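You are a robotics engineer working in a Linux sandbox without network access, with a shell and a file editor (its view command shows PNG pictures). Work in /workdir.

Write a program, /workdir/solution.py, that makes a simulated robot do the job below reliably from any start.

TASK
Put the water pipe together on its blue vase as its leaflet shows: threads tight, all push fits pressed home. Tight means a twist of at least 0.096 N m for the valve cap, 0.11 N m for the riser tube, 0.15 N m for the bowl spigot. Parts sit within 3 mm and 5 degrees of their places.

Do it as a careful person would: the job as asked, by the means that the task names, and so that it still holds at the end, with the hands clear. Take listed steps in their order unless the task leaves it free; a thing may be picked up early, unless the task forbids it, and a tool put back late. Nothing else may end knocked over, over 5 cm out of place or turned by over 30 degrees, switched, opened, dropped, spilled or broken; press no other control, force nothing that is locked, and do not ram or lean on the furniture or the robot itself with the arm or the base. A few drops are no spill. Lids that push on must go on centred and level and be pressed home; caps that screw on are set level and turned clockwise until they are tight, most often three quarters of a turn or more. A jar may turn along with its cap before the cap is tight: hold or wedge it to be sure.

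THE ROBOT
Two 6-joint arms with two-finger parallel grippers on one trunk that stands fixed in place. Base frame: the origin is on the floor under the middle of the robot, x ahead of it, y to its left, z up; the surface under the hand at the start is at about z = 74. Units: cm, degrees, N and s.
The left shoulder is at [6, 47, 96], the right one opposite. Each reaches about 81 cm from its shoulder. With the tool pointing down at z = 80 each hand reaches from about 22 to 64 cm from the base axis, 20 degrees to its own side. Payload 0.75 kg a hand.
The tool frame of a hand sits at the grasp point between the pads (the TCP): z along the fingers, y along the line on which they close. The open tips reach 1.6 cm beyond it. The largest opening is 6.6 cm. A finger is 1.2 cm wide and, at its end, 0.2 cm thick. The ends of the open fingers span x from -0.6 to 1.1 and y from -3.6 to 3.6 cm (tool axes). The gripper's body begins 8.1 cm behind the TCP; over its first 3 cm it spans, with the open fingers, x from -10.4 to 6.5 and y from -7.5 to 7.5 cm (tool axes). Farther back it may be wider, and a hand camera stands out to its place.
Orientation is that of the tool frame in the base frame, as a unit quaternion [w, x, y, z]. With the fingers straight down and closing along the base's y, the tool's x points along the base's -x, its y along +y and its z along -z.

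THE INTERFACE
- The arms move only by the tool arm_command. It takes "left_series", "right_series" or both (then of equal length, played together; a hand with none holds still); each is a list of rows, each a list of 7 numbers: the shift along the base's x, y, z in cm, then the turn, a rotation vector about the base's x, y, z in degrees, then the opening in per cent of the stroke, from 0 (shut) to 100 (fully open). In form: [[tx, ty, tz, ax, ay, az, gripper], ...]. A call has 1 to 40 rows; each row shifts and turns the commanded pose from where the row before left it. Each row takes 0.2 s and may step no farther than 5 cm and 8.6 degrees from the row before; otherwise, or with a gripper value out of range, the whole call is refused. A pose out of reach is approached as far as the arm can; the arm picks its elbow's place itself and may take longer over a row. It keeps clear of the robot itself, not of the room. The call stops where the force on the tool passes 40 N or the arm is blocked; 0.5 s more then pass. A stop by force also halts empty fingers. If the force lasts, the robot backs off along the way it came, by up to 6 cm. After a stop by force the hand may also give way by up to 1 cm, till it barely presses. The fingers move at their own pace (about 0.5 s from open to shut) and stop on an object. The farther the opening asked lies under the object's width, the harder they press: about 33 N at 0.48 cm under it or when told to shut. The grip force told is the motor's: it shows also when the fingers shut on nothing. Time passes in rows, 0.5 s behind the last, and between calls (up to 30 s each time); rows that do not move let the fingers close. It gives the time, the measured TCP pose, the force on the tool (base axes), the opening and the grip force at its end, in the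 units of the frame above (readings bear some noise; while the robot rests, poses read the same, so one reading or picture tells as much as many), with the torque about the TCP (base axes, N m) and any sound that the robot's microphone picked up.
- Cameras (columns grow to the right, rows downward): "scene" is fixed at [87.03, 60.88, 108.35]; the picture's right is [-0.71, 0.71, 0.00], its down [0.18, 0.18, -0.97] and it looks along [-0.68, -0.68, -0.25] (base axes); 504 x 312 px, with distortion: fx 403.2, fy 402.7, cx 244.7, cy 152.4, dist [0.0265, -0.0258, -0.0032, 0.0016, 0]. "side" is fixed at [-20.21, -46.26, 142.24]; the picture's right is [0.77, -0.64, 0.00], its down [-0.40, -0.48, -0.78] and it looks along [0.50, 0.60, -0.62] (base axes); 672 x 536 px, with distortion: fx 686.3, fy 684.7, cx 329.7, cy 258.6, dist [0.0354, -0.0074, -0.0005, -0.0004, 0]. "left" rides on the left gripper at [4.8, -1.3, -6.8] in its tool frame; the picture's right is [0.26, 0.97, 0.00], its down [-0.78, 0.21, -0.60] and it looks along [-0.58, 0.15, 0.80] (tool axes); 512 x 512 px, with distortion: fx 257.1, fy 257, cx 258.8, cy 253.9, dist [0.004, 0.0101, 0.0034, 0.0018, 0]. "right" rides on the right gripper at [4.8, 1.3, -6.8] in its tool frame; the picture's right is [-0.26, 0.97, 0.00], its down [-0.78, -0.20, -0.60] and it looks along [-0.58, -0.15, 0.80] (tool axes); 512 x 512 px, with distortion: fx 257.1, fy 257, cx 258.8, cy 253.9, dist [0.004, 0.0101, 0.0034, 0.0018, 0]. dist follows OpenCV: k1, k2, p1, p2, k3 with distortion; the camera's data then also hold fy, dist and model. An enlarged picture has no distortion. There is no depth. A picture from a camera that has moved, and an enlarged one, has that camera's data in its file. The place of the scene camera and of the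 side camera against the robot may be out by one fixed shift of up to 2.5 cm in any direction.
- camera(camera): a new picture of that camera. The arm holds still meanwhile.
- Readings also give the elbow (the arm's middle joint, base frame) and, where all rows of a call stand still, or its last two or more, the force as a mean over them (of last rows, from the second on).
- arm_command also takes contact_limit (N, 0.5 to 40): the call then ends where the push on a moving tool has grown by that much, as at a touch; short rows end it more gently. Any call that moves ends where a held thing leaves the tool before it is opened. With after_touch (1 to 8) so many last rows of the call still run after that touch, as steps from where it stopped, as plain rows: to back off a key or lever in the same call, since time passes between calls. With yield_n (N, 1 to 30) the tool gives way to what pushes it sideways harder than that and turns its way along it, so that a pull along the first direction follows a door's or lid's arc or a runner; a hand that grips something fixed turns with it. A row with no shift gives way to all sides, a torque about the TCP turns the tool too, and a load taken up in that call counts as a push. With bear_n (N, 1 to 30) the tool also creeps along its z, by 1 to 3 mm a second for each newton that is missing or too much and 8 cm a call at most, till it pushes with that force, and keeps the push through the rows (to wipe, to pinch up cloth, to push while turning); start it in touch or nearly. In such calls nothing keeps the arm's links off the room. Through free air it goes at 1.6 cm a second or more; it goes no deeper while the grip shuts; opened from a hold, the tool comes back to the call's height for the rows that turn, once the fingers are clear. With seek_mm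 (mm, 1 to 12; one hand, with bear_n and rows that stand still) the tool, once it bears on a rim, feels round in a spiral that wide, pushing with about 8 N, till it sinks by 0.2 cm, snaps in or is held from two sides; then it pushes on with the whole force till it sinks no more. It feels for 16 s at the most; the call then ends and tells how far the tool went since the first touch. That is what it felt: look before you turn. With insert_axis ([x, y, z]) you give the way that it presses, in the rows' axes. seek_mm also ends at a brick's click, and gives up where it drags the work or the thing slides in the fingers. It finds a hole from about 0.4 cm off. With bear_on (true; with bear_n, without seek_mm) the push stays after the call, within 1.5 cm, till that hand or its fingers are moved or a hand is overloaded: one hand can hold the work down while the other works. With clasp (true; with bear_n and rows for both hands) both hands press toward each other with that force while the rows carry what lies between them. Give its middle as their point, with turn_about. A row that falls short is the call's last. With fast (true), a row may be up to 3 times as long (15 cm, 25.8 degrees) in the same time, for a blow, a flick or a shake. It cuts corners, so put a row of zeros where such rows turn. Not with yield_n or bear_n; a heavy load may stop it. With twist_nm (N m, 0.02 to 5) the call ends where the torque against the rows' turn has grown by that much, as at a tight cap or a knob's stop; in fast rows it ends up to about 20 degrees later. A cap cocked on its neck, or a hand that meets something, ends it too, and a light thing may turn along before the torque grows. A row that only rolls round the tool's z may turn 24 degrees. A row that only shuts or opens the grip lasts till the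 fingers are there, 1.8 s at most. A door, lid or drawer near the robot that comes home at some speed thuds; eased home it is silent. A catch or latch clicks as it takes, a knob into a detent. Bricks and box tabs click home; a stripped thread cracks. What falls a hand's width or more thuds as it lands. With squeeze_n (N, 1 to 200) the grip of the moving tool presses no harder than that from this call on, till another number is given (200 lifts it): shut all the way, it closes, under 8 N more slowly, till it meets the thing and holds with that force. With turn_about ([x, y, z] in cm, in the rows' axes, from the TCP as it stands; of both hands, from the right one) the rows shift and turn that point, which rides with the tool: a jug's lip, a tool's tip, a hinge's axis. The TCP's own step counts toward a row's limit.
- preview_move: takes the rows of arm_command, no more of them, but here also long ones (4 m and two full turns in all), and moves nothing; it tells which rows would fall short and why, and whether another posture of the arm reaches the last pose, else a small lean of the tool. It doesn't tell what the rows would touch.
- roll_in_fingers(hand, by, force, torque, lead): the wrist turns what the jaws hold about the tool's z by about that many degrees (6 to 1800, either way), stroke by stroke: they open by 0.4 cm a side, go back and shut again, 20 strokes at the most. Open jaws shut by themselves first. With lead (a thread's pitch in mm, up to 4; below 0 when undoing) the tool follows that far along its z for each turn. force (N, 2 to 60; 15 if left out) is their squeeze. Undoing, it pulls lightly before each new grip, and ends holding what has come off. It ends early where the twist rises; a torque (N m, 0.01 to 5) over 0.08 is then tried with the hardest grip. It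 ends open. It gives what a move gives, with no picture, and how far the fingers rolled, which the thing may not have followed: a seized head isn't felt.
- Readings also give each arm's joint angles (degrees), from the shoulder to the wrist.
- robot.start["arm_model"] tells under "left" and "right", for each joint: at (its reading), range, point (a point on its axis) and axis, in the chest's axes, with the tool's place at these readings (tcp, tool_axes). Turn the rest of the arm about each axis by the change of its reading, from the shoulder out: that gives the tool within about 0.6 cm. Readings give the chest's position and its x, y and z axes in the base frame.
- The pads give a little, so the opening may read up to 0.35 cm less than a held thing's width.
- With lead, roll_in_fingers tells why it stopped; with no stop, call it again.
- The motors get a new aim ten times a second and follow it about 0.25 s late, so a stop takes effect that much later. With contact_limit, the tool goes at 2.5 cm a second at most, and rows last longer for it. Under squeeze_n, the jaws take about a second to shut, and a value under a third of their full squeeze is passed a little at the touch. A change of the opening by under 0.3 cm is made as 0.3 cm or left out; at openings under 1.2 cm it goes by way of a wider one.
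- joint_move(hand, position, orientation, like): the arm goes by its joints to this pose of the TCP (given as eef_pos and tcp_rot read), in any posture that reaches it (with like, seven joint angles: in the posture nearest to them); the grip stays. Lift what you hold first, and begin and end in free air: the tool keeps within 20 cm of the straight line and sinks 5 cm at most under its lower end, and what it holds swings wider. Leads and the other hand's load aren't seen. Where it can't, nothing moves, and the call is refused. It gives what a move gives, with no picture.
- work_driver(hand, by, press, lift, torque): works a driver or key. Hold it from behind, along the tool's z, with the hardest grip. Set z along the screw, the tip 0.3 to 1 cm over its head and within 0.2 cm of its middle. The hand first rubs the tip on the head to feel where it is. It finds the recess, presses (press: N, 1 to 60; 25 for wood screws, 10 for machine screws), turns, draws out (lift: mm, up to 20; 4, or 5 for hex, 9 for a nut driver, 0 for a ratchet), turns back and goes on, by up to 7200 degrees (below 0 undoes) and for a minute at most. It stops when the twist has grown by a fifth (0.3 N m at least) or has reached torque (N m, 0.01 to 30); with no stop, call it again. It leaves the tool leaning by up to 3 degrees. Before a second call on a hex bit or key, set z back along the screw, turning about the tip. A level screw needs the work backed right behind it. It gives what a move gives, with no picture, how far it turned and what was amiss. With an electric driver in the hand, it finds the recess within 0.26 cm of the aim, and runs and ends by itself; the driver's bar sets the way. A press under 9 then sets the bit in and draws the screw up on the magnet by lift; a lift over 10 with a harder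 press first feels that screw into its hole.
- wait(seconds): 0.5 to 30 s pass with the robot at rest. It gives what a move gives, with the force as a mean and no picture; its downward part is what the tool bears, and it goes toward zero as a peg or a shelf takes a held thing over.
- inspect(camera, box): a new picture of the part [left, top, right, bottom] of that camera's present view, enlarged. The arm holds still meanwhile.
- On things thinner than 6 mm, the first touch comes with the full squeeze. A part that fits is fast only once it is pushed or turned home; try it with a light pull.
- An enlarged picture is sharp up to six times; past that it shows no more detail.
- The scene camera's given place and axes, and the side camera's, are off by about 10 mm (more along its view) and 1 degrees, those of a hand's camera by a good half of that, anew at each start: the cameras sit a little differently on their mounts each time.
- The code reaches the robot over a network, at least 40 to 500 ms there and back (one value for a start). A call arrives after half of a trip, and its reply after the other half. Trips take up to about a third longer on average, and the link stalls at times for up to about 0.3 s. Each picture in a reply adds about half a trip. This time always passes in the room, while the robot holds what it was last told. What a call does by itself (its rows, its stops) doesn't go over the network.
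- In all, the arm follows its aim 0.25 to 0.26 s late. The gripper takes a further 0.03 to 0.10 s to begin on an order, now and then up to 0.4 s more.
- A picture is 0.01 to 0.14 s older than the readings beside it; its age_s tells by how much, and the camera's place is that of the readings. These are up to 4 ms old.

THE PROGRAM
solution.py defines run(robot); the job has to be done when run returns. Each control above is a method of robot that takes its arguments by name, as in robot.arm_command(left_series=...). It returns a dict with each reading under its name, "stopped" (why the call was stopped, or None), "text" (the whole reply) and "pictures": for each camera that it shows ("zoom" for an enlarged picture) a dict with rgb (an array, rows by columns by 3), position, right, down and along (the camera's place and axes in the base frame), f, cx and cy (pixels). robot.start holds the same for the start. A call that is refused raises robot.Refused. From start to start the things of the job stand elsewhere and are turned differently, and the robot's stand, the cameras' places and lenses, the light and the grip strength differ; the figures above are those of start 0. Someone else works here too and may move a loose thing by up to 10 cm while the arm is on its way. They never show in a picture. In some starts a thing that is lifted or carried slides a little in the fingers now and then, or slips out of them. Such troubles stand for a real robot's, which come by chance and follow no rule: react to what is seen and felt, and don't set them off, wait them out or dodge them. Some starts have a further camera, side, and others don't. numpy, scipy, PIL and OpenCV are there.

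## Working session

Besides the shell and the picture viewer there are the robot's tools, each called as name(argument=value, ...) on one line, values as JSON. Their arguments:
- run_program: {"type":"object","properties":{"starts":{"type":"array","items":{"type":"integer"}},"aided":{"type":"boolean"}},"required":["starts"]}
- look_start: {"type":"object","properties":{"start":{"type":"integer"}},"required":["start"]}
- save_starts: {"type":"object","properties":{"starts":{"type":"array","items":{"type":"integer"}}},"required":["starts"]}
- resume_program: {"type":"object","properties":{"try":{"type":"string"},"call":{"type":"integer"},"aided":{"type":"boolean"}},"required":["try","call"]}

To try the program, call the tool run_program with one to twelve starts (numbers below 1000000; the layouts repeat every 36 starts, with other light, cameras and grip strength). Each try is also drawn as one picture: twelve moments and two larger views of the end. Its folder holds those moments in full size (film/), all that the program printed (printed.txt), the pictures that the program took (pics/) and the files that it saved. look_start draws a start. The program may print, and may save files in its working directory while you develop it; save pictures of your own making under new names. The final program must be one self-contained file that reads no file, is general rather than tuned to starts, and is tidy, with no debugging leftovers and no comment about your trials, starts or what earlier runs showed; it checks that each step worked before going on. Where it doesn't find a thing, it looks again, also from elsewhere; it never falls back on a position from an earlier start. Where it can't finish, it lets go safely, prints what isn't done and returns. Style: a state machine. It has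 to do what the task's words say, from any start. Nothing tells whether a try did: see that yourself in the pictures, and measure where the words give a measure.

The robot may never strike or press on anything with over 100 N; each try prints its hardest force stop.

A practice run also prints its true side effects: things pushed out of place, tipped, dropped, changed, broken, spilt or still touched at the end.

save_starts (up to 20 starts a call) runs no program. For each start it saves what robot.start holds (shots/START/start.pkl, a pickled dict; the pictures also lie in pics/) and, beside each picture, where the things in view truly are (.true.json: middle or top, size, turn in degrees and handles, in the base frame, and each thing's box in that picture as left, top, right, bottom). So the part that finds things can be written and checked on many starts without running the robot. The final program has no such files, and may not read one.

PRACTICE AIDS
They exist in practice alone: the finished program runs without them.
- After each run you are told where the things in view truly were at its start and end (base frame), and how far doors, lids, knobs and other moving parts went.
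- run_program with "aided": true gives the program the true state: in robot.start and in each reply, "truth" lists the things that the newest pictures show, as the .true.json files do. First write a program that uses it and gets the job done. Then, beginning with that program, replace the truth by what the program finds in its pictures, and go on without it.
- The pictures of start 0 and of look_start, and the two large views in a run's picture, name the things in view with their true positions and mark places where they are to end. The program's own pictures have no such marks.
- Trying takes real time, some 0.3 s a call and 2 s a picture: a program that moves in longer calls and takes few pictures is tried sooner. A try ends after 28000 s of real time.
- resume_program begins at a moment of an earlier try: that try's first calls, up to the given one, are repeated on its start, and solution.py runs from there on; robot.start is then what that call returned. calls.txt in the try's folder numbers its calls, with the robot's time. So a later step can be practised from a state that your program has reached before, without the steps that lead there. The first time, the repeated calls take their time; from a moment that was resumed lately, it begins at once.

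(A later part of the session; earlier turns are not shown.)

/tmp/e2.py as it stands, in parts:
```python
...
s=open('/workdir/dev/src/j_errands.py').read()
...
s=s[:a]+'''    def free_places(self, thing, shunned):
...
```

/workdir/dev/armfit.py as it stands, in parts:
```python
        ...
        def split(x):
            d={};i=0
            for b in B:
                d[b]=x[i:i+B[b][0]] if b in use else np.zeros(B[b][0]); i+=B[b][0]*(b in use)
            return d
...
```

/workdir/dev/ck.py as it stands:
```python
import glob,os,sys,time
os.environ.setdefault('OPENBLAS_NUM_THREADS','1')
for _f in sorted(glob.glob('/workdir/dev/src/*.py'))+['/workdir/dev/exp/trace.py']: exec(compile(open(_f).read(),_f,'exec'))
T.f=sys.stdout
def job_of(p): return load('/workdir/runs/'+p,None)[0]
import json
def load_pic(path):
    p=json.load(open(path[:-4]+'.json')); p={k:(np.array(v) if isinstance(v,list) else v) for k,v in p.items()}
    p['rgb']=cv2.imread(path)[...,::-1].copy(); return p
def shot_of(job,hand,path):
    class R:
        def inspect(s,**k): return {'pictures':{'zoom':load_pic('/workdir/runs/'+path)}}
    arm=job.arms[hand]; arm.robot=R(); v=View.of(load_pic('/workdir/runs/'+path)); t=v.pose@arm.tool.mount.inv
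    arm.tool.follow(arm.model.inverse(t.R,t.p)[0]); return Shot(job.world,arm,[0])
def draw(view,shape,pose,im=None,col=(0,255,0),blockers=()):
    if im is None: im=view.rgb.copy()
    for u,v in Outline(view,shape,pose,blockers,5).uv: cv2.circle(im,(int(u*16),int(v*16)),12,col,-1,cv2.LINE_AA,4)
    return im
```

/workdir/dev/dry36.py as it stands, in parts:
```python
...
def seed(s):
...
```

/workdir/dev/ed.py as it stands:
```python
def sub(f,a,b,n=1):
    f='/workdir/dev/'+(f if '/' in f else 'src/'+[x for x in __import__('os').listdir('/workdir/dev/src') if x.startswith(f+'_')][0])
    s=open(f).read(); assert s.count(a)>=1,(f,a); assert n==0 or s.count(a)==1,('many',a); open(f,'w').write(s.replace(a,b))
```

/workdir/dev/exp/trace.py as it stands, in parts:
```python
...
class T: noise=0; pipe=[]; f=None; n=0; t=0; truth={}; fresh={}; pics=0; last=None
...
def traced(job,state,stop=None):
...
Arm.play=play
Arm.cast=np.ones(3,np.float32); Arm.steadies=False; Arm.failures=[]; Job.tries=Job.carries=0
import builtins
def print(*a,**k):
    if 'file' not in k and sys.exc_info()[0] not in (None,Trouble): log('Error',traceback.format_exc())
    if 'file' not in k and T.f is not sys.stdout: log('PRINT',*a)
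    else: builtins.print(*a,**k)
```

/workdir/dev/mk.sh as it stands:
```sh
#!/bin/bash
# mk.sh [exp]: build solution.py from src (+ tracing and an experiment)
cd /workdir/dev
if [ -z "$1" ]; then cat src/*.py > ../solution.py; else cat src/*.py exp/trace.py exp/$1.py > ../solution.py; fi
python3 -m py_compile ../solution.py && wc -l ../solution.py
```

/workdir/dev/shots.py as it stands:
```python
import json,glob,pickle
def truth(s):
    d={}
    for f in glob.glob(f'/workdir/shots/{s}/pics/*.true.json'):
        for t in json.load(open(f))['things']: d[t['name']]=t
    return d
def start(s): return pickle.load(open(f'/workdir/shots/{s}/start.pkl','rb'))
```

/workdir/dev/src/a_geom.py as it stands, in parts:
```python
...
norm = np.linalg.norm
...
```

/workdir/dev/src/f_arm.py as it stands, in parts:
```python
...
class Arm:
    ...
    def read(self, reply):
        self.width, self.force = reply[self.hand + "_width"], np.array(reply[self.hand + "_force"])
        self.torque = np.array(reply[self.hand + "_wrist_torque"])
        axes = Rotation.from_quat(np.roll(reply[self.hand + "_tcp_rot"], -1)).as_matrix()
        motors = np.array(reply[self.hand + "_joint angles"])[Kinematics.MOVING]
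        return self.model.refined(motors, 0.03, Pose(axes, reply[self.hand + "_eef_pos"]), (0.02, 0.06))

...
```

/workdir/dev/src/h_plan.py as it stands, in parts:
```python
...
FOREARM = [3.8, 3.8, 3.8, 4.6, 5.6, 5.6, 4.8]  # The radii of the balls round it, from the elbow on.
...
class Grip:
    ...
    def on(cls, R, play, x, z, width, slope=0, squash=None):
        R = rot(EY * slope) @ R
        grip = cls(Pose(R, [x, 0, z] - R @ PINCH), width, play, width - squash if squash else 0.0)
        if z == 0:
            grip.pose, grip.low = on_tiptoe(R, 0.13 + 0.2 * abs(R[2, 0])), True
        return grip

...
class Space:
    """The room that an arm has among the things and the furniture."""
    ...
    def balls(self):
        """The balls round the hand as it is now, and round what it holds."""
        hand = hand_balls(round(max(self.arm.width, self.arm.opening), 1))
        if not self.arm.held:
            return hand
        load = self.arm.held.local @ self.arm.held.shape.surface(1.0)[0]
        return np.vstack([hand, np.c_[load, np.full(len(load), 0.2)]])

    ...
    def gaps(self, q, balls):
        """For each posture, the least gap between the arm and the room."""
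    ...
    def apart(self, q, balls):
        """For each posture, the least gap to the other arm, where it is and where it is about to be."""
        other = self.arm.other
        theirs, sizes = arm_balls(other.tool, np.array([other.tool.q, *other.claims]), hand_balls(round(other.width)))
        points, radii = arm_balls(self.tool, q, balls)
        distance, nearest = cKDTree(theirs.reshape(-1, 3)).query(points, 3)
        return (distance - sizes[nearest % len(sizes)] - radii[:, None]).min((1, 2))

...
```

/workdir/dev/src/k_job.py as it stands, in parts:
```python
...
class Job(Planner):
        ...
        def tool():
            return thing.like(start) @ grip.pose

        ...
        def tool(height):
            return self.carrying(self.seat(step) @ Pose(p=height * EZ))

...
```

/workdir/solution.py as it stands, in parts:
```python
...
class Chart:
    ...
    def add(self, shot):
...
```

```bash
cd /workdir/dev; top -b -n 1 | head -15; python3 -c "
import time,numpy as np
t=time.process_time(); s=0
for i in range(5_000_000): s+=i
print('loop',time.process_time()-t)
a=np.random.rand(300,200,3); t=time.process_time()
for i in range(300): np.linalg.norm(a,axis=-1)
print('np',time.process_time()-t)"; env | grep -i "thread\|OMP\|BLAS"; head -20 dry.py
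```

```text
top - 00:32:12 up 10:03,  0 users,  load average: 2.00, 1.98, 1.62
Tasks: 82 total, 3 running, 79 sleep, 0 d-sleep, 0 stopped, 0 zombie
%Cpu(s):100.0 us,  0.0 sy,  0.0 ni,  0.0 id,  0.0 wa,  0.0 hi,  0.0 si,  0.0 st 
MiB Mem :   3984.7 total,   3223.3 free,    553.9 used,    503.5 buff/cache     
MiB Swap:      0.0 total,      0.0 free,      0.0 used.   3430.9 avail Mem 

  PID USER      PR  NI    VIRT    RES    SHR S  %CPU  %MEM     TIME+ COMMAND
 9881 agent     20   0  418044 111332  54340 R 100.0   2.7   1:58.96 python3.13
 9871 agent     20   0  431764 125336  54124 R  98.3   3.1  18:54.72 python3.13
    1 root      10 -10   67244  14264   9968 S   0.0   0.3   5:19.58 process_a+
    2 root      20   0       0      0      0 S   0.0   0.0   0:00.00 kthreadd
    3 root      20   0       0      0      0 S   0.0   0.0   0:00.00 pool_work+
    4 root       0 -20       0      0      0 I   0.0   0.0   0:00.00 kworker/R+
    5 root       0 -20       0      0      0 I   0.0   0.0   0:00.00 kworker/R+
    6 root       0 -20       0      0      0 I   0.0   0.0   0:00.00 kworker/R+
loop 0.356422986
np 0.28715185400000004
"""Dry run from a checkpoint: perfect arms, no pictures."""
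from ck import *
import ck
G=ck.__dict__
def play(arm,aims,pace,**k):
    T.n+=1; arm.aim=aims[-1]; m=arm.tool.motors
    if sys._getframe(1).f_code.co_name=='lean': arm.sounds['snap']+=1; return
    for _ in range(4): m=m+arm.aim-arm.lead(m)
    arm.tool.follow(m); e=JJ.errand
    arm.width=max(arm.opening,(lambda g:g.closing or g.width or 1)(sys._getframe(2).f_locals['grip']) if sys._getframe(2).f_code.co_name=='grasp' else arm.width if arm.busy else 0)
    if sys._getframe(2).f_code.co_name in('screw','twist') and not arm.opening: arm.width=JJ.todo[0].pinch[1]
    arm.torque=np.array([0,0,.4*(arm.opening==0)])
Arm.play=play
class F: score=.8; share=.9
Crew.look=lambda *a: F
def lap(s,*a,**k):
    if sys._getframe(1).f_code.co_name=='in_place': s.attach(s.todo[0],0,.02,.3)
    return True,F
Crew.look_at_pipe=lap
class FS:
```

```bash
cd /workdir/dev; pkill xargs; pkill -f dry36; sleep 1; timeout 500 python3 -m cProfile -o /tmp/p.out dry36.py 21; python3 -c "
import pstats; pstats.Stats('/tmp/p.out').sort_stats('tottime').print_stats(12)" | tail -20 | cut -c1-170; head -12 ck.py
```

```text
21 351s [ 41. -13.] down 2 tug 0 offer 0 ['hose spigot 15'] []
         46429959 function calls (46318409 primitive calls) in 351.945 seconds

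   Ordered by: internal time
   List reduced from 2803 to 12 due to restriction <12>

   ncalls  tottime  percall  cumtime  percall filename:lineno(function)
    56429  211.839    0.004  252.625    0.004 /workdir/dev/src/h_plan.py:188(gaps)
    38813   47.410    0.001   61.231    0.002 /workdir/dev/src/h_plan.py:198(apart)
  1060724   11.516    0.000   11.516    0.000 {method 'reduce' of 'numpy.ufunc' objects}
    44904    9.064    0.000    9.875    0.000 /workdir/dev/src/h_plan.py:95(<genexpr>)
   195893    7.106    0.000   32.185    0.000 /workdir/dev/src/h_plan.py:153(arm_balls)
  1458920    6.770    0.000    7.688    0.000 /workdir/dev/src/a_geom.py:119(turns)
   606259    6.492    0.000    6.912    0.000 /workdir/dev/src/a_geom.py:77(__matmul__)
   229729    6.346    0.000   18.396    0.000 /workdir/dev/src/a_geom.py:150(chain)
    61858    3.216    0.000    3.216    0.000 {built-in method scipy.ndimage._nd_image.geometric_transform}
      300    1.948    0.006  298.429    0.995 /workdir/dev/src/h_plan.py:231(route)


import glob,os,sys,time
os.environ.setdefault('OPENBLAS_NUM_THREADS','1')
for _f in sorted(glob.glob('/workdir/dev/src/*.py'))+['/workdir/dev/exp/trace.py']: exec(compile(open(_f).read(),_f,'exec'))
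T.f=sys.stdout
def job_of(p): return load('/workdir/runs/'+p,None)[0]
import json
def load_pic(path):
    p=json.load(open(path[:-4]+'.json')); p={k:(np.array(v) if isinstance(v,list) else v) for k,v in p.items()}
    p['rgb']=cv2.imread(path)[...,::-1].copy(); return p
def shot_of(job,hand,path):
    class R:
        def inspect(s,**k): return {'pictures':{'zoom':load_pic('/workdir/runs/'+path)}}
```

```bash
cd /workdir/dev; cat > q_tmp.py <<'EOF'
import sys
from dry36 import *
import ck as CK
if sys.argv[2]=='old': CK.FOREARM[:]=[3.8]*7
stats=[]
old=Space.route
def route(s,goal,margin):
    t=time.process_time(); r=old(s,goal,margin); stats.append((time.process_time()-t,margin,r is not None,sys._getframe(2).f_code.co_name,s.arm.hand,dry.JJ.todo[0].name if dry.JJ.todo else '')); 
    if stats[-1][0]>1.5: builtins.print(stats[-1],np.round(s.gaps(np.array([s.tool.q,goal]),s.balls()),1),np.round(s.apart(np.array([s.tool.q,goal]),s.balls()),1),file=sys.stderr)
    if time.process_time()>100: builtins.print(len(stats),sum(x[0] for x in stats),file=sys.stderr); os._exit(0)
    return r
Space.route=route
j=dry.JJ=seed(int(sys.argv[1])); o=io.StringIO()
with cl.redirect_stdout(o): T.f=o; traced(j,j.arrange)
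builtins.print(sys.argv[2],time.process_time(),len(stats),sum(x[0] for x in stats),sum(not x[2] for x in stats))
EOF
(python3 q_tmp.py 21 old > /tmp/o1.txt 2>&1 &); python3 q_tmp.py 21 new > /tmp/o2.txt 2>&1; sleep 3; tail -n 14 /tmp/o1.txt /tmp/o2.txt; diff /tmp/src_bak8/h_plan.py src/h_plan.py | head -50
```

```text
==> /tmp/o1.txt <==
(1.797399103, 2.0, True, 'approach', 'left', 'hub') [2.5 2.5] [58.6 25.9]
old 51.061279341 88 11.619119736000021 0

==> /tmp/o2.txt <==
(2.5571298569999996, 2.0, False, 'approach', 'right', 'white seal') [0.9 0.9] [43.  42.5]
(2.315034710000006, 1.95, False, 'approach', 'right', 'white seal') [0.9 0.9] [43.  42.5]
(4.573115696999999, 1.8, False, 'approach', 'right', 'white seal') [0.9 0.9] [43.  42.5]
(1.5955638080000014, 1.2, False, 'approach', 'right', 'white seal') [0.9 0.9] [42.9 36.4]
(1.7629677759999964, 2.0, False, 'approach', 'right', 'white seal') [0.9 0.9] [36.6 41. ]
(1.7898122569999941, 1.95, False, 'approach', 'right', 'white seal') [0.9 0.9] [36.6 41. ]
(2.8035786270000003, 1.8, False, 'approach', 'right', 'white seal') [0.9 0.9] [36.6 41. ]
(3.955537002, 1.2, False, 'approach', 'right', 'white seal') [0.9 0.9] [36.6 41. ]
(4.687412346000002, 2.0, False, 'approach', 'left', 'hub') [0.9 0.9] [55.9 26.2]
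(4.775518013999999, 1.95, False, 'approach', 'left', 'hub') [0.9 0.9] [55.9 26.2]
(6.615638558000001, 1.8, False, 'approach', 'left', 'hub') [0.9 0.9] [55.9 26.2]
(10.318739535999995, 1.2, False, 'approach', 'left', 'hub') [0.9 0.9] [55.9 26.2]
(1.7318131220000055, 1.2, False, 'park', 'left', 'hub') [0.9 0.9] [32.5 69.7]
65 78.32419274800003
58a59
> FOREARM = [3.8, 3.8, 3.8, 4.6, 5.6, 5.6, 4.8]  # The radii of the balls round it, from the elbow on.
157c158
<     return tool.base.local @ middles, np.r_[balls[:, 3], np.full(7, 3.8)]
---
>     return tool.base.local @ middles, np.r_[balls[:, 3], FOREARM]
182a184,187
>     def over_clutter(self, points, radii):
>         """The gaps between balls and the bench's other things, whose heights are only guessed."""
>         return np.hypot(self.world.chart.read(self.clutter, points), np.maximum(points[..., 2] - TABLE - CLUTTER, 0)) - radii
> 
186d190
<         z = points[..., 2]
191,193c195,196
<         clutter = np.hypot(self.world.chart.read(self.clutter, points), np.maximum(z - TABLE - CLUTTER, 0))
<         floor = z - self.floor - radii
<         return np.min([things - radii, trunk - radii, floor + 0.5, 4 * floor - 0.3, np.maximum(clutter - radii, 0.25)], (0, 2))
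---
>         clutter, floor = np.maximum(self.over_clutter(points, radii), 0.25), points[..., 2] - self.floor - radii
>         return np.min([things - radii, trunk - radii, floor + 0.5, 4 * floor - 0.3, clutter], (0, 2))
224a228
>         cost[some] -= 6 * np.minimum(self.over_clutter(*arm_balls(self.tool, there[0][some], balls)).min(1), 0)
```

```bash
cd /workdir/dev; cat > /tmp/e.py <<'EOF'
from ed import sub
sub('h', '''        things = np.minimum(self.tree.query(points, distance_upper_bound=6.5)[0], 6.5)
''', '''        things = self.tree.query(points, distance_upper_bound=7.0)[0]
''')
EOF
python3 -c "exec(open('/tmp/e.py').read())"; ./mk.sh; python3 q_tmp.py 21 new 2>&1 | tail
```

```text
2873 ../solution.py
(1.9796949729999973, 2.0, True, 'approach', 'left', 'hub') [2.6 2.8] [58.6 25.9]
(1.539807125000003, 2.0, True, 'approach', 'right', 'lid') [1.5 2.4] [10.9  7.8]
new 53.587011103 88 12.61793607100001 0
```

```bash
cd /workdir/dev; (./d36 > /tmp/d36.out 2>&1 &); for s in 161 162 165; do grep -n -B3 -m2 "stopped in\|stops so far\|passed" ../runs/045_start$s/log.txt | cut -c1-230; grep -c . ../runs/045_start$s/printed.txt; tail -5 ../runs/045_start$s/printed.txt | cut -c1-200; done; sleep 540; sort -n /tmp/a.txt | cut -c1-200
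```

```text
688-683    . arm_ l 3  [32.83 11.43 89.52] F [1.4 0.3 6.1] Mz -0.02 w 3.81 0.0   miss [0.8 0.1 1. ]
689-684    . arm_ l 3  [32.83 11.42 89.51] F [ 1.1 -0.6  8.8] Mz -0.04 w 3.81 0.1  
690-685    . arm_ l 4  [32.81 11.43 89.49] F [ 0.8  0.2 12.2] Mz -0.03 w 3.81 0.1  
691:686    . arm_ l 4  [32.82 11.51 89.41] F [-0.5  1.7 -0.1] Mz 0.02 w 3.81 0.3 stopped in row 3 (left hand): the force on the tool passed its limit at 40 N (the readings are from after the stop); the commanded pose is now the me
0
563-486    . arm_ l 3  [31.87 14.54 89.51] F [ 0.6 -0.4  6.6] Mz -0.08 w 3.81 0.1   miss [-0.3 -0.3  1.9]
564-487    . arm_ l 3  [31.87 14.54 89.5 ] F [ 2.4 -1.9  8.3] Mz -0.11 w 3.81 0.1  
565-488    . arm_ l 4  [31.86 14.55 89.49] F [ 0.9 -1.2 11.1] Mz 0.02 w 3.81 0.1  
566:489    . arm_ l 4  [31.83 14.6  89.45] F [ 1.1 -1.9  2.5] Mz 0.05 w 3.84 0.2 stopped in row 4 (left hand): the force on the tool passed its limit at 40 N (the readings are from after the stop); the commanded pose is now the me
0
240-292    . arm_ r 4  [ 42.15 -13.49  89.36] F [-0.2  0.1 18.8] Mz 0.05 w 3.81 0.1  
241-293    . arm_ r 4  [ 42.16 -13.49  89.27] F [ 0.7 -0.5 25.5] Mz 0.06 w 3.81 0.0  {'heard': 'snap'}
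242-294    . arm_ r 4  [ 42.17 -13.5   89.28] F [ 1.5  0.5 30.5] Mz 0.04 w 3.81 0.0  
243:295    . arm_ r 4  [ 42.14 -13.46  89.26] F [-0.6  0.4  1.9] Mz 0.03 w 3.81 0.3 stopped in row 4 (right hand): the force on the tool passed its limit at 40 N (the readings are from after the stop); the commanded pose is now th
0
0 91s [ 36. -15.] down 7 tug 0 offer 2 ['dish 19', 'dish 20', 'dish 20', 'hose spigot 16', 'collar 17', 'dish 15'] []
1 46s [36. 11.] down 2 tug 0 offer 3 [] []
2 49s [42. 17.] down 0 tug 0 offer 2 [] []
3 88s [ 47. -21.] down 1 tug 0 offer 1 [] [("In 'choose': no way was found to bring the riser to its place.", 5), ('Not done: riser, collar, bead, dish, bowl spigot, orange seal, head, l', 1)]
4 35s [33. 11.] down 2 tug 0 offer 2 ['hose spigot 14', 'riser 20'] []
5 47s [ 40. -11.] down 2 tug 0 offer 2 ['valve cap 26', 'valve cap 15', 'collar 14'] []
6 70s [ 41. -14.] down 0 tug 0 offer 2 [] []
7 63s [ 40. -11.] down 2 tug 0 offer 2 [] []
8 64s [ 47. -19.] down 1 tug 0 offer 3 ['valve cap 17', 'valve cap 16', 'riser 14'] []
9 60s [ 45. -16.] down 2 tug 0 offer 2 ['hub 14', 'hose spigot 14'] []
10 63s [ 39. -11.] down 2 tug 1 offer 1 ['hub 19'] []
11 46s [36. -8.] down 2 tug 0 offer 2 ['valve cap 26', 'valve cap 15'] []
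12 90s [ 41. -12.] down 4 tug 0 offer 3 ['riser 27'] []
13 43s [ 43. -14.] down 1 tug 0 offer 0 [] []
15 50s [ 44. -16.] down 2 tug 0 offer 1 ['hub 16', 'dish 15'] []
16 46s [ 39. -11.] down 3 tug 0 offer 2 ['collar 36'] []
17 53s [ 38. -10.] down 3 tug 1 offer 1 ['hose spigot 29'] []
```

```bash
cd /workdir/dev; for r in 044_start147 045_start183; do ./sm $r | grep -i "riser" | head -8; ls ../runs/$r/ck_* | wc -l; done; sed -n 20,60p dry.py; sleep 420; sort -n /tmp/a.txt | tail -n +18 | cut -c1-200
```

```text
115 ERRAND right riser 15.79 [33. -0.15 75.89] [0. 1.] tilts 46.74 45.52
124 ERRAND right riser 3.93 [34.08 -0.01 75.89] [0.15 0.95] tilts 46.52 42.49
582 ERRAND left riser 6.95 [37.65 2.81 84.35] [0. 3.] tilts 2.32 71.85
592 ERRAND left riser 5.27 [37.63 2.82 84.34] [0. 2.94] tilts 2.03 71.78
592 STATE offer riser 1301s cpu 425 258M
594 ERRAND right riser 2.66 fit [0. 6.6] tilts 71.78 12.07
604 ERRAND right riser 1.44 fit [-0.31 6.73] tilts 72.03 12.99
794 PRINT The riser took a twist of 0.23 N m.
152
511 ERRAND right riser 9.68 fit [0. 3.] tilts 40.19 47.91
516 PRINT In 'take': the riser was not seen where it should be.
533 ERRAND right riser 18.39 [36. 2.85 75.89] [0. 1.] tilts 47.1 45.52
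542 ERRAND right riser 4.0 [36. 2.85 75.89] [-0.01 0.84] tilts 46.13 45.59
542 STATE set_down riser 1214s cpu 305 239M
550 ERRAND left riser 6.9 [37.65 2.81 84.35] [0. 3.] tilts 2.33 71.85
560 ERRAND left riser 5.29 [37.64 2.82 84.35] [-0.07 3.06] tilts 1.61 71.87
560 STATE offer riser 1257s cpu 309 239M
151
class FS:
    def __init__(s,*a): pass
    def match(s,*a): return F
    def tint(s,*a): return 1
G['Shot']=FS
Crew.search=lambda *a:0
class R: Refused=KeyError
G['save']=lambda *a:0
if __name__=='__main__':
    JJ,state=load('/workdir/runs/'+sys.argv[1],R()); JJ.robot=R()
    traced(JJ,getattr(JJ,sys.argv[2] if len(sys.argv)>2 else state))
17 53s [ 38. -10.] down 3 tug 1 offer 1 ['hose spigot 29'] []
18 56s [33. 15.] down 2 tug 0 offer 3 ['white seal 17', 'white seal 15'] []
19 67s [ 41. -13.] down 3 tug 1 offer 1 ['hub 25', 'valve cap 15'] []
20 116s [ 44. -16.] down 2 tug 1 offer 3 [] []
21 57s [ 41. -13.] down 2 tug 0 offer 0 ['hose spigot 14'] []
22 69s [ 41. -13.] down 6 tug 0 offer 2 ['dish 21', 'dish 14', 'dish 21', 'dish 14', 'dish 21', 'dish 14', 'dish 15'] []
23 58s [ 40. -14.] down 3 tug 0 offer 1 ['riser 21'] []
24 57s [ 41. -14.] down 0 tug 0 offer 0 ['black seal 14', 'valve cap 30'] []
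25 64s [35. -8.] down 2 tug 0 offer 1 [] []
26 51s [ 38. -11.] down 2 tug 0 offer 2 ['valve cap 21', 'valve cap 15', 'dish 15'] []
27 74s [36.  8.] down 3 tug 1 offer 3 ['hub 49', 'hub 20', 'hose spigot 16'] []
28 56s [38.  8.] down 2 tug 0 offer 0 [] []
29 67s [40. 16.] down 4 tug 1 offer 1 ['hub 30', 'riser 22'] []
```

```bash
cd /workdir/dev; sleep 100; sort -n /tmp/a.txt | tail -n 7 | cut -c1-200; for r in 044_start147 045_start183; do f=$(ls ../runs/$r/ck_*arrange* | head -1); (python3 dry.py ${f#../runs/} 2>&1 | grep "ERRAND.*riser\|In '\|Not done\|put together\|Error" | cut -c1-150 | head -14 > /tmp/dr_$r.txt &) ; done; sleep 130; tail -n 20 /tmp/dr_*.txt
```

```text
25 64s [35. -8.] down 2 tug 0 offer 1 [] []
26 51s [ 38. -11.] down 2 tug 0 offer 2 ['valve cap 21', 'valve cap 15', 'dish 15'] []
27 74s [36.  8.] down 3 tug 1 offer 3 ['hub 49', 'hub 20', 'hose spigot 16'] []
28 56s [38.  8.] down 2 tug 0 offer 0 [] []
29 67s [40. 16.] down 4 tug 1 offer 1 ['hub 30', 'riser 22'] []
30 74s [31. -5.] down 2 tug 0 offer 3 [] []
33 74s [ 41. -12.] down 1 tug 0 offer 2 ['hub 14', 'valve cap 15', 'collar 19'] []
==> /tmp/dr_044_start147.txt <==

==> /tmp/dr_045_start183.txt <==
```

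```bash
sleep 120; tail -n 20 /tmp/dr_*.txt; sort -n /tmp/a.txt | tail -n 6 | cut -c1-200; pgrep -af "dry"
```

```text
==> /tmp/dr_044_start147.txt <==
115 ERRAND right riser 15.79 [33.   -0.15 75.89] [0. 1.] tilts 46.74 45.52
121 ERRAND right riser 4.23 [33.   -0.15 75.89] [0. 1.] tilts 46.74 45.52
334 ERRAND left riser 6.98 [37.65  2.81 84.35] [0. 3.] tilts 2.48 71.85
340 ERRAND left riser 5.27 [37.65  2.81 84.35] [-0.  3.] tilts 2.48 71.85
341 ERRAND right riser 2.66 fit [0.  6.6] tilts 71.85 12.0
348 ERRAND right riser 1.45 fit [0.  6.6] tilts 71.85 12.0
The water pipe is put together.

==> /tmp/dr_045_start183.txt <==
304 ERRAND right riser 9.7 fit [0. 3.] tilts 32.0 60.0
311 ERRAND right riser 3.96 fit [0. 3.] tilts 32.0 60.0
The water pipe is put together.
30 74s [31. -5.] down 2 tug 0 offer 3 [] []
31 88s [38. -9.] down 3 tug 0 offer 5 [] []
32 50s [ 38. -11.] down 2 tug 0 offer 2 ['dish 14', 'bowl spigot 15'] []
33 74s [ 41. -12.] down 1 tug 0 offer 2 ['hub 14', 'valve cap 15', 'collar 19'] []
34 53s [ 41. -12.] down 3 tug 0 offer 1 [] []
35 76s [ 39. -10.] down 2 tug 0 offer 2 [] []
```

```bash
cd /workdir/dev; ./mk.sh; python3 - <<'EOF'
import ast,re,collections
src=open('/workdir/solution.py').read(); t=ast.parse(src)
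words=collections.Counter(re.findall(r'[A-Za-z_]\w*',src))
defs=set()
for n in ast.walk(t):
    if isinstance(n,(ast.FunctionDef,ast.ClassDef)): defs.add(n.name)
    if isinstance(n,ast.Name) and isinstance(n.ctx,ast.Store): defs.add(n.id)
    if isinstance(n,ast.Attribute) and isinstance(n.ctx,ast.Store): defs.add(n.attr)
    if isinstance(n,ast.alias): defs.add((n.asname or n.name).split('.')[0])
    if isinstance(n,ast.arg): defs.add(n.arg)
print('used once:',[d for d in defs if words[d]<2])
print('longest line',max(map(len,src.split('\n'))))
EOF
grep -n -i "truth\|open(\|pickle\|debug\|trial\|todo:\|layout\|start [0-9]\|run [0-9]\|log(" ../solution.py | cut -c1-160; grep -n "print(" ../solution.py | cut -c1-170; grep -n "#" ../solution.py | grep -v -- "------" | cut -c1-190; sed -n 1,40p ../solution.py
```

```text
2873 ../solution.py
used once: ['__matmul__', 'OTHER']
longest line 137
540:        return cv2.GaussianBlur(100 * np.log(self.rgb.astype(np.float32) + 40), (0, 0), 0.7)
546:        hues, middle = np.log(some / some[:, 1:2]), np.zeros(3)
1191:            shine = np.log(colour[..., 2] + 0.3)
2068:            return -np.log(left) - distance / 12 - sum(4 * np.exp(6 * (sight @ old - 1)) for old in shunned)
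2370:        if not self.todo:
2654:        if cost == np.inf and step not in self.todo:
2083:def footprint(thing):
2221:        cost = 12 / np.clip(room - footprint(thing), 0.01, 4.0) + (np.maximum(near - 50, 0) / 4) ** 2
2344:            print(f"In '{state.__name__}': {trouble}.")
2768:                print(f"The {step.name} took a twist of {max(ends[-2:]):.2f} N m.")
2820:            print(f"The {step.name} sits in its place, but one of the push fits was not heard to snap home.")
2869:        print("Not done: " + ", ".join(step.name for step in self.todo) if self.todo else "The water pipe is put together.")
438:# Ranges of hue, saturation and brightness against the table, and the things that show them.
1480:# Places to pinch: the point (x, z) on the part, its width there, the slope of the wall (degrees), and how far
1481:# a soft part is squashed to hold it. A cone can only be pinched at its foot (z = 0), with the fingertips on the table.
1501:# The far corners (x, y toward the middle, z) of the boxes that the robot keeps clear round its trunk and a shoulder.
1503:FOREARM = [3.8, 3.8, 3.8, 4.6, 5.6, 5.6, 4.8]  # The radii of the balls round it, from the elbow on.
1504:CLUTTER = 5.0  # How high other things on the bench are taken to be.
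2452:            if thing.name == "ball" and arm.width > grip.width - 0.06:  # The fingers have met its post, which is wider.
2465:            self.let_go(arm)  # From close by it has proved to be in its seat, where it may be fast already.
import collections
import contextlib
import functools
import itertools
import math
import operator
import re

import cv2
import numpy as np
from scipy import ndimage
from scipy.sparse.csgraph import dijkstra
from scipy.spatial import ConvexHull, cKDTree
from scipy.spatial.distance import cdist
from scipy.spatial.transform import Rotation

# ---------------------------------------------------------------- geometry

EX, EY, EZ = np.eye(3)
HANDS = ("left", "right")
OTHER = {"left": "right", "right": "left"}
norm = np.linalg.norm
first = operator.itemgetter(0)
price = operator.attrgetter("cost")


def unit(v):
    v = np.asarray(v, float)
    return v / np.maximum(norm(v, axis=-1, keepdims=True), 1e-12)


def cross(a, b):
    a, b = np.asarray(a, float), np.asarray(b, float)
    return a[..., [1, 2, 0]] * b[..., [2, 0, 1]] - a[..., [2, 0, 1]] * b[..., [1, 2, 0]]


def rot(vector):
    """Rotation matrix of a rotation vector in degrees."""
    return cv2.Rodrigues(np.radians(np.asarray(vector, float)))[0]
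```

```bash
cd /workdir/dev; cat > /tmp/e.py <<'EOF'
from ed import sub
sub('a', '''OTHER = {"left": "right", "right": "left"}
''', '')
sub('a', '''import collections
''', '''"""Puts a water pipe together on its vase with two arms, in the order of its leaflet.

The hands' cameras find the parts by fitting their known shapes to the pictures, and one Kalman filter holds the
poses of the parts together with the errors of the arms and cameras. The state machine (class Job, at the end)
takes each part to its seat, presses or screws it home, and looks that it is home before it goes on.
Units: cm, degrees, N and N m.
"""

import collections
''')
sub('a', '''import re
''', '''import re
import time
''')
sub('k', '''    TRIES, STATES = 9, 150
''', '''    TRIES, STATES = 9, 150  # For each of the leaflet's steps.
    THINKING = 3000.0  # Seconds of computing for the whole job.
''')
sub('k', '''None, None, False, 0

''', '''None, None, False, 0
        self.deadline = time.thread_time() + self.THINKING

''')
sub('k', '''        """Runs a state; each of the leaflet's steps may take only so many tries and so many states."""
        self.states += 1
        try:
            return self.give_up if self.states == self.STATES else state()
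''', '''        """Runs a state, unless the job has stopped getting on."""
        self.states += 1
        if self.states > self.STATES or time.thread_time() > self.deadline:
            self.states, self.deadline = 0, math.inf
            return self.give_up
        try:
            return state()
''')
EOF
python3 -c "exec(open('/tmp/e.py').read())"; sed -i 's/^Arm.cast=np.ones/Job.deadline=math.inf; Arm.cast=np.ones/' exp/trace.py; ./mk.sh; python3 dry36.py 13; rm -rf /tmp/src_bak9; cp -r src /tmp/src_bak9; rm -f q_tmp.py; df -h /workdir | tail -1; du -sh ../runs
```

```text
2886 ../solution.py
13 55s [ 43. -14.] down 1 tug 0 offer 0 [] []
/dev/vda        252G   14G   68G  18% /
13G	../runs
```

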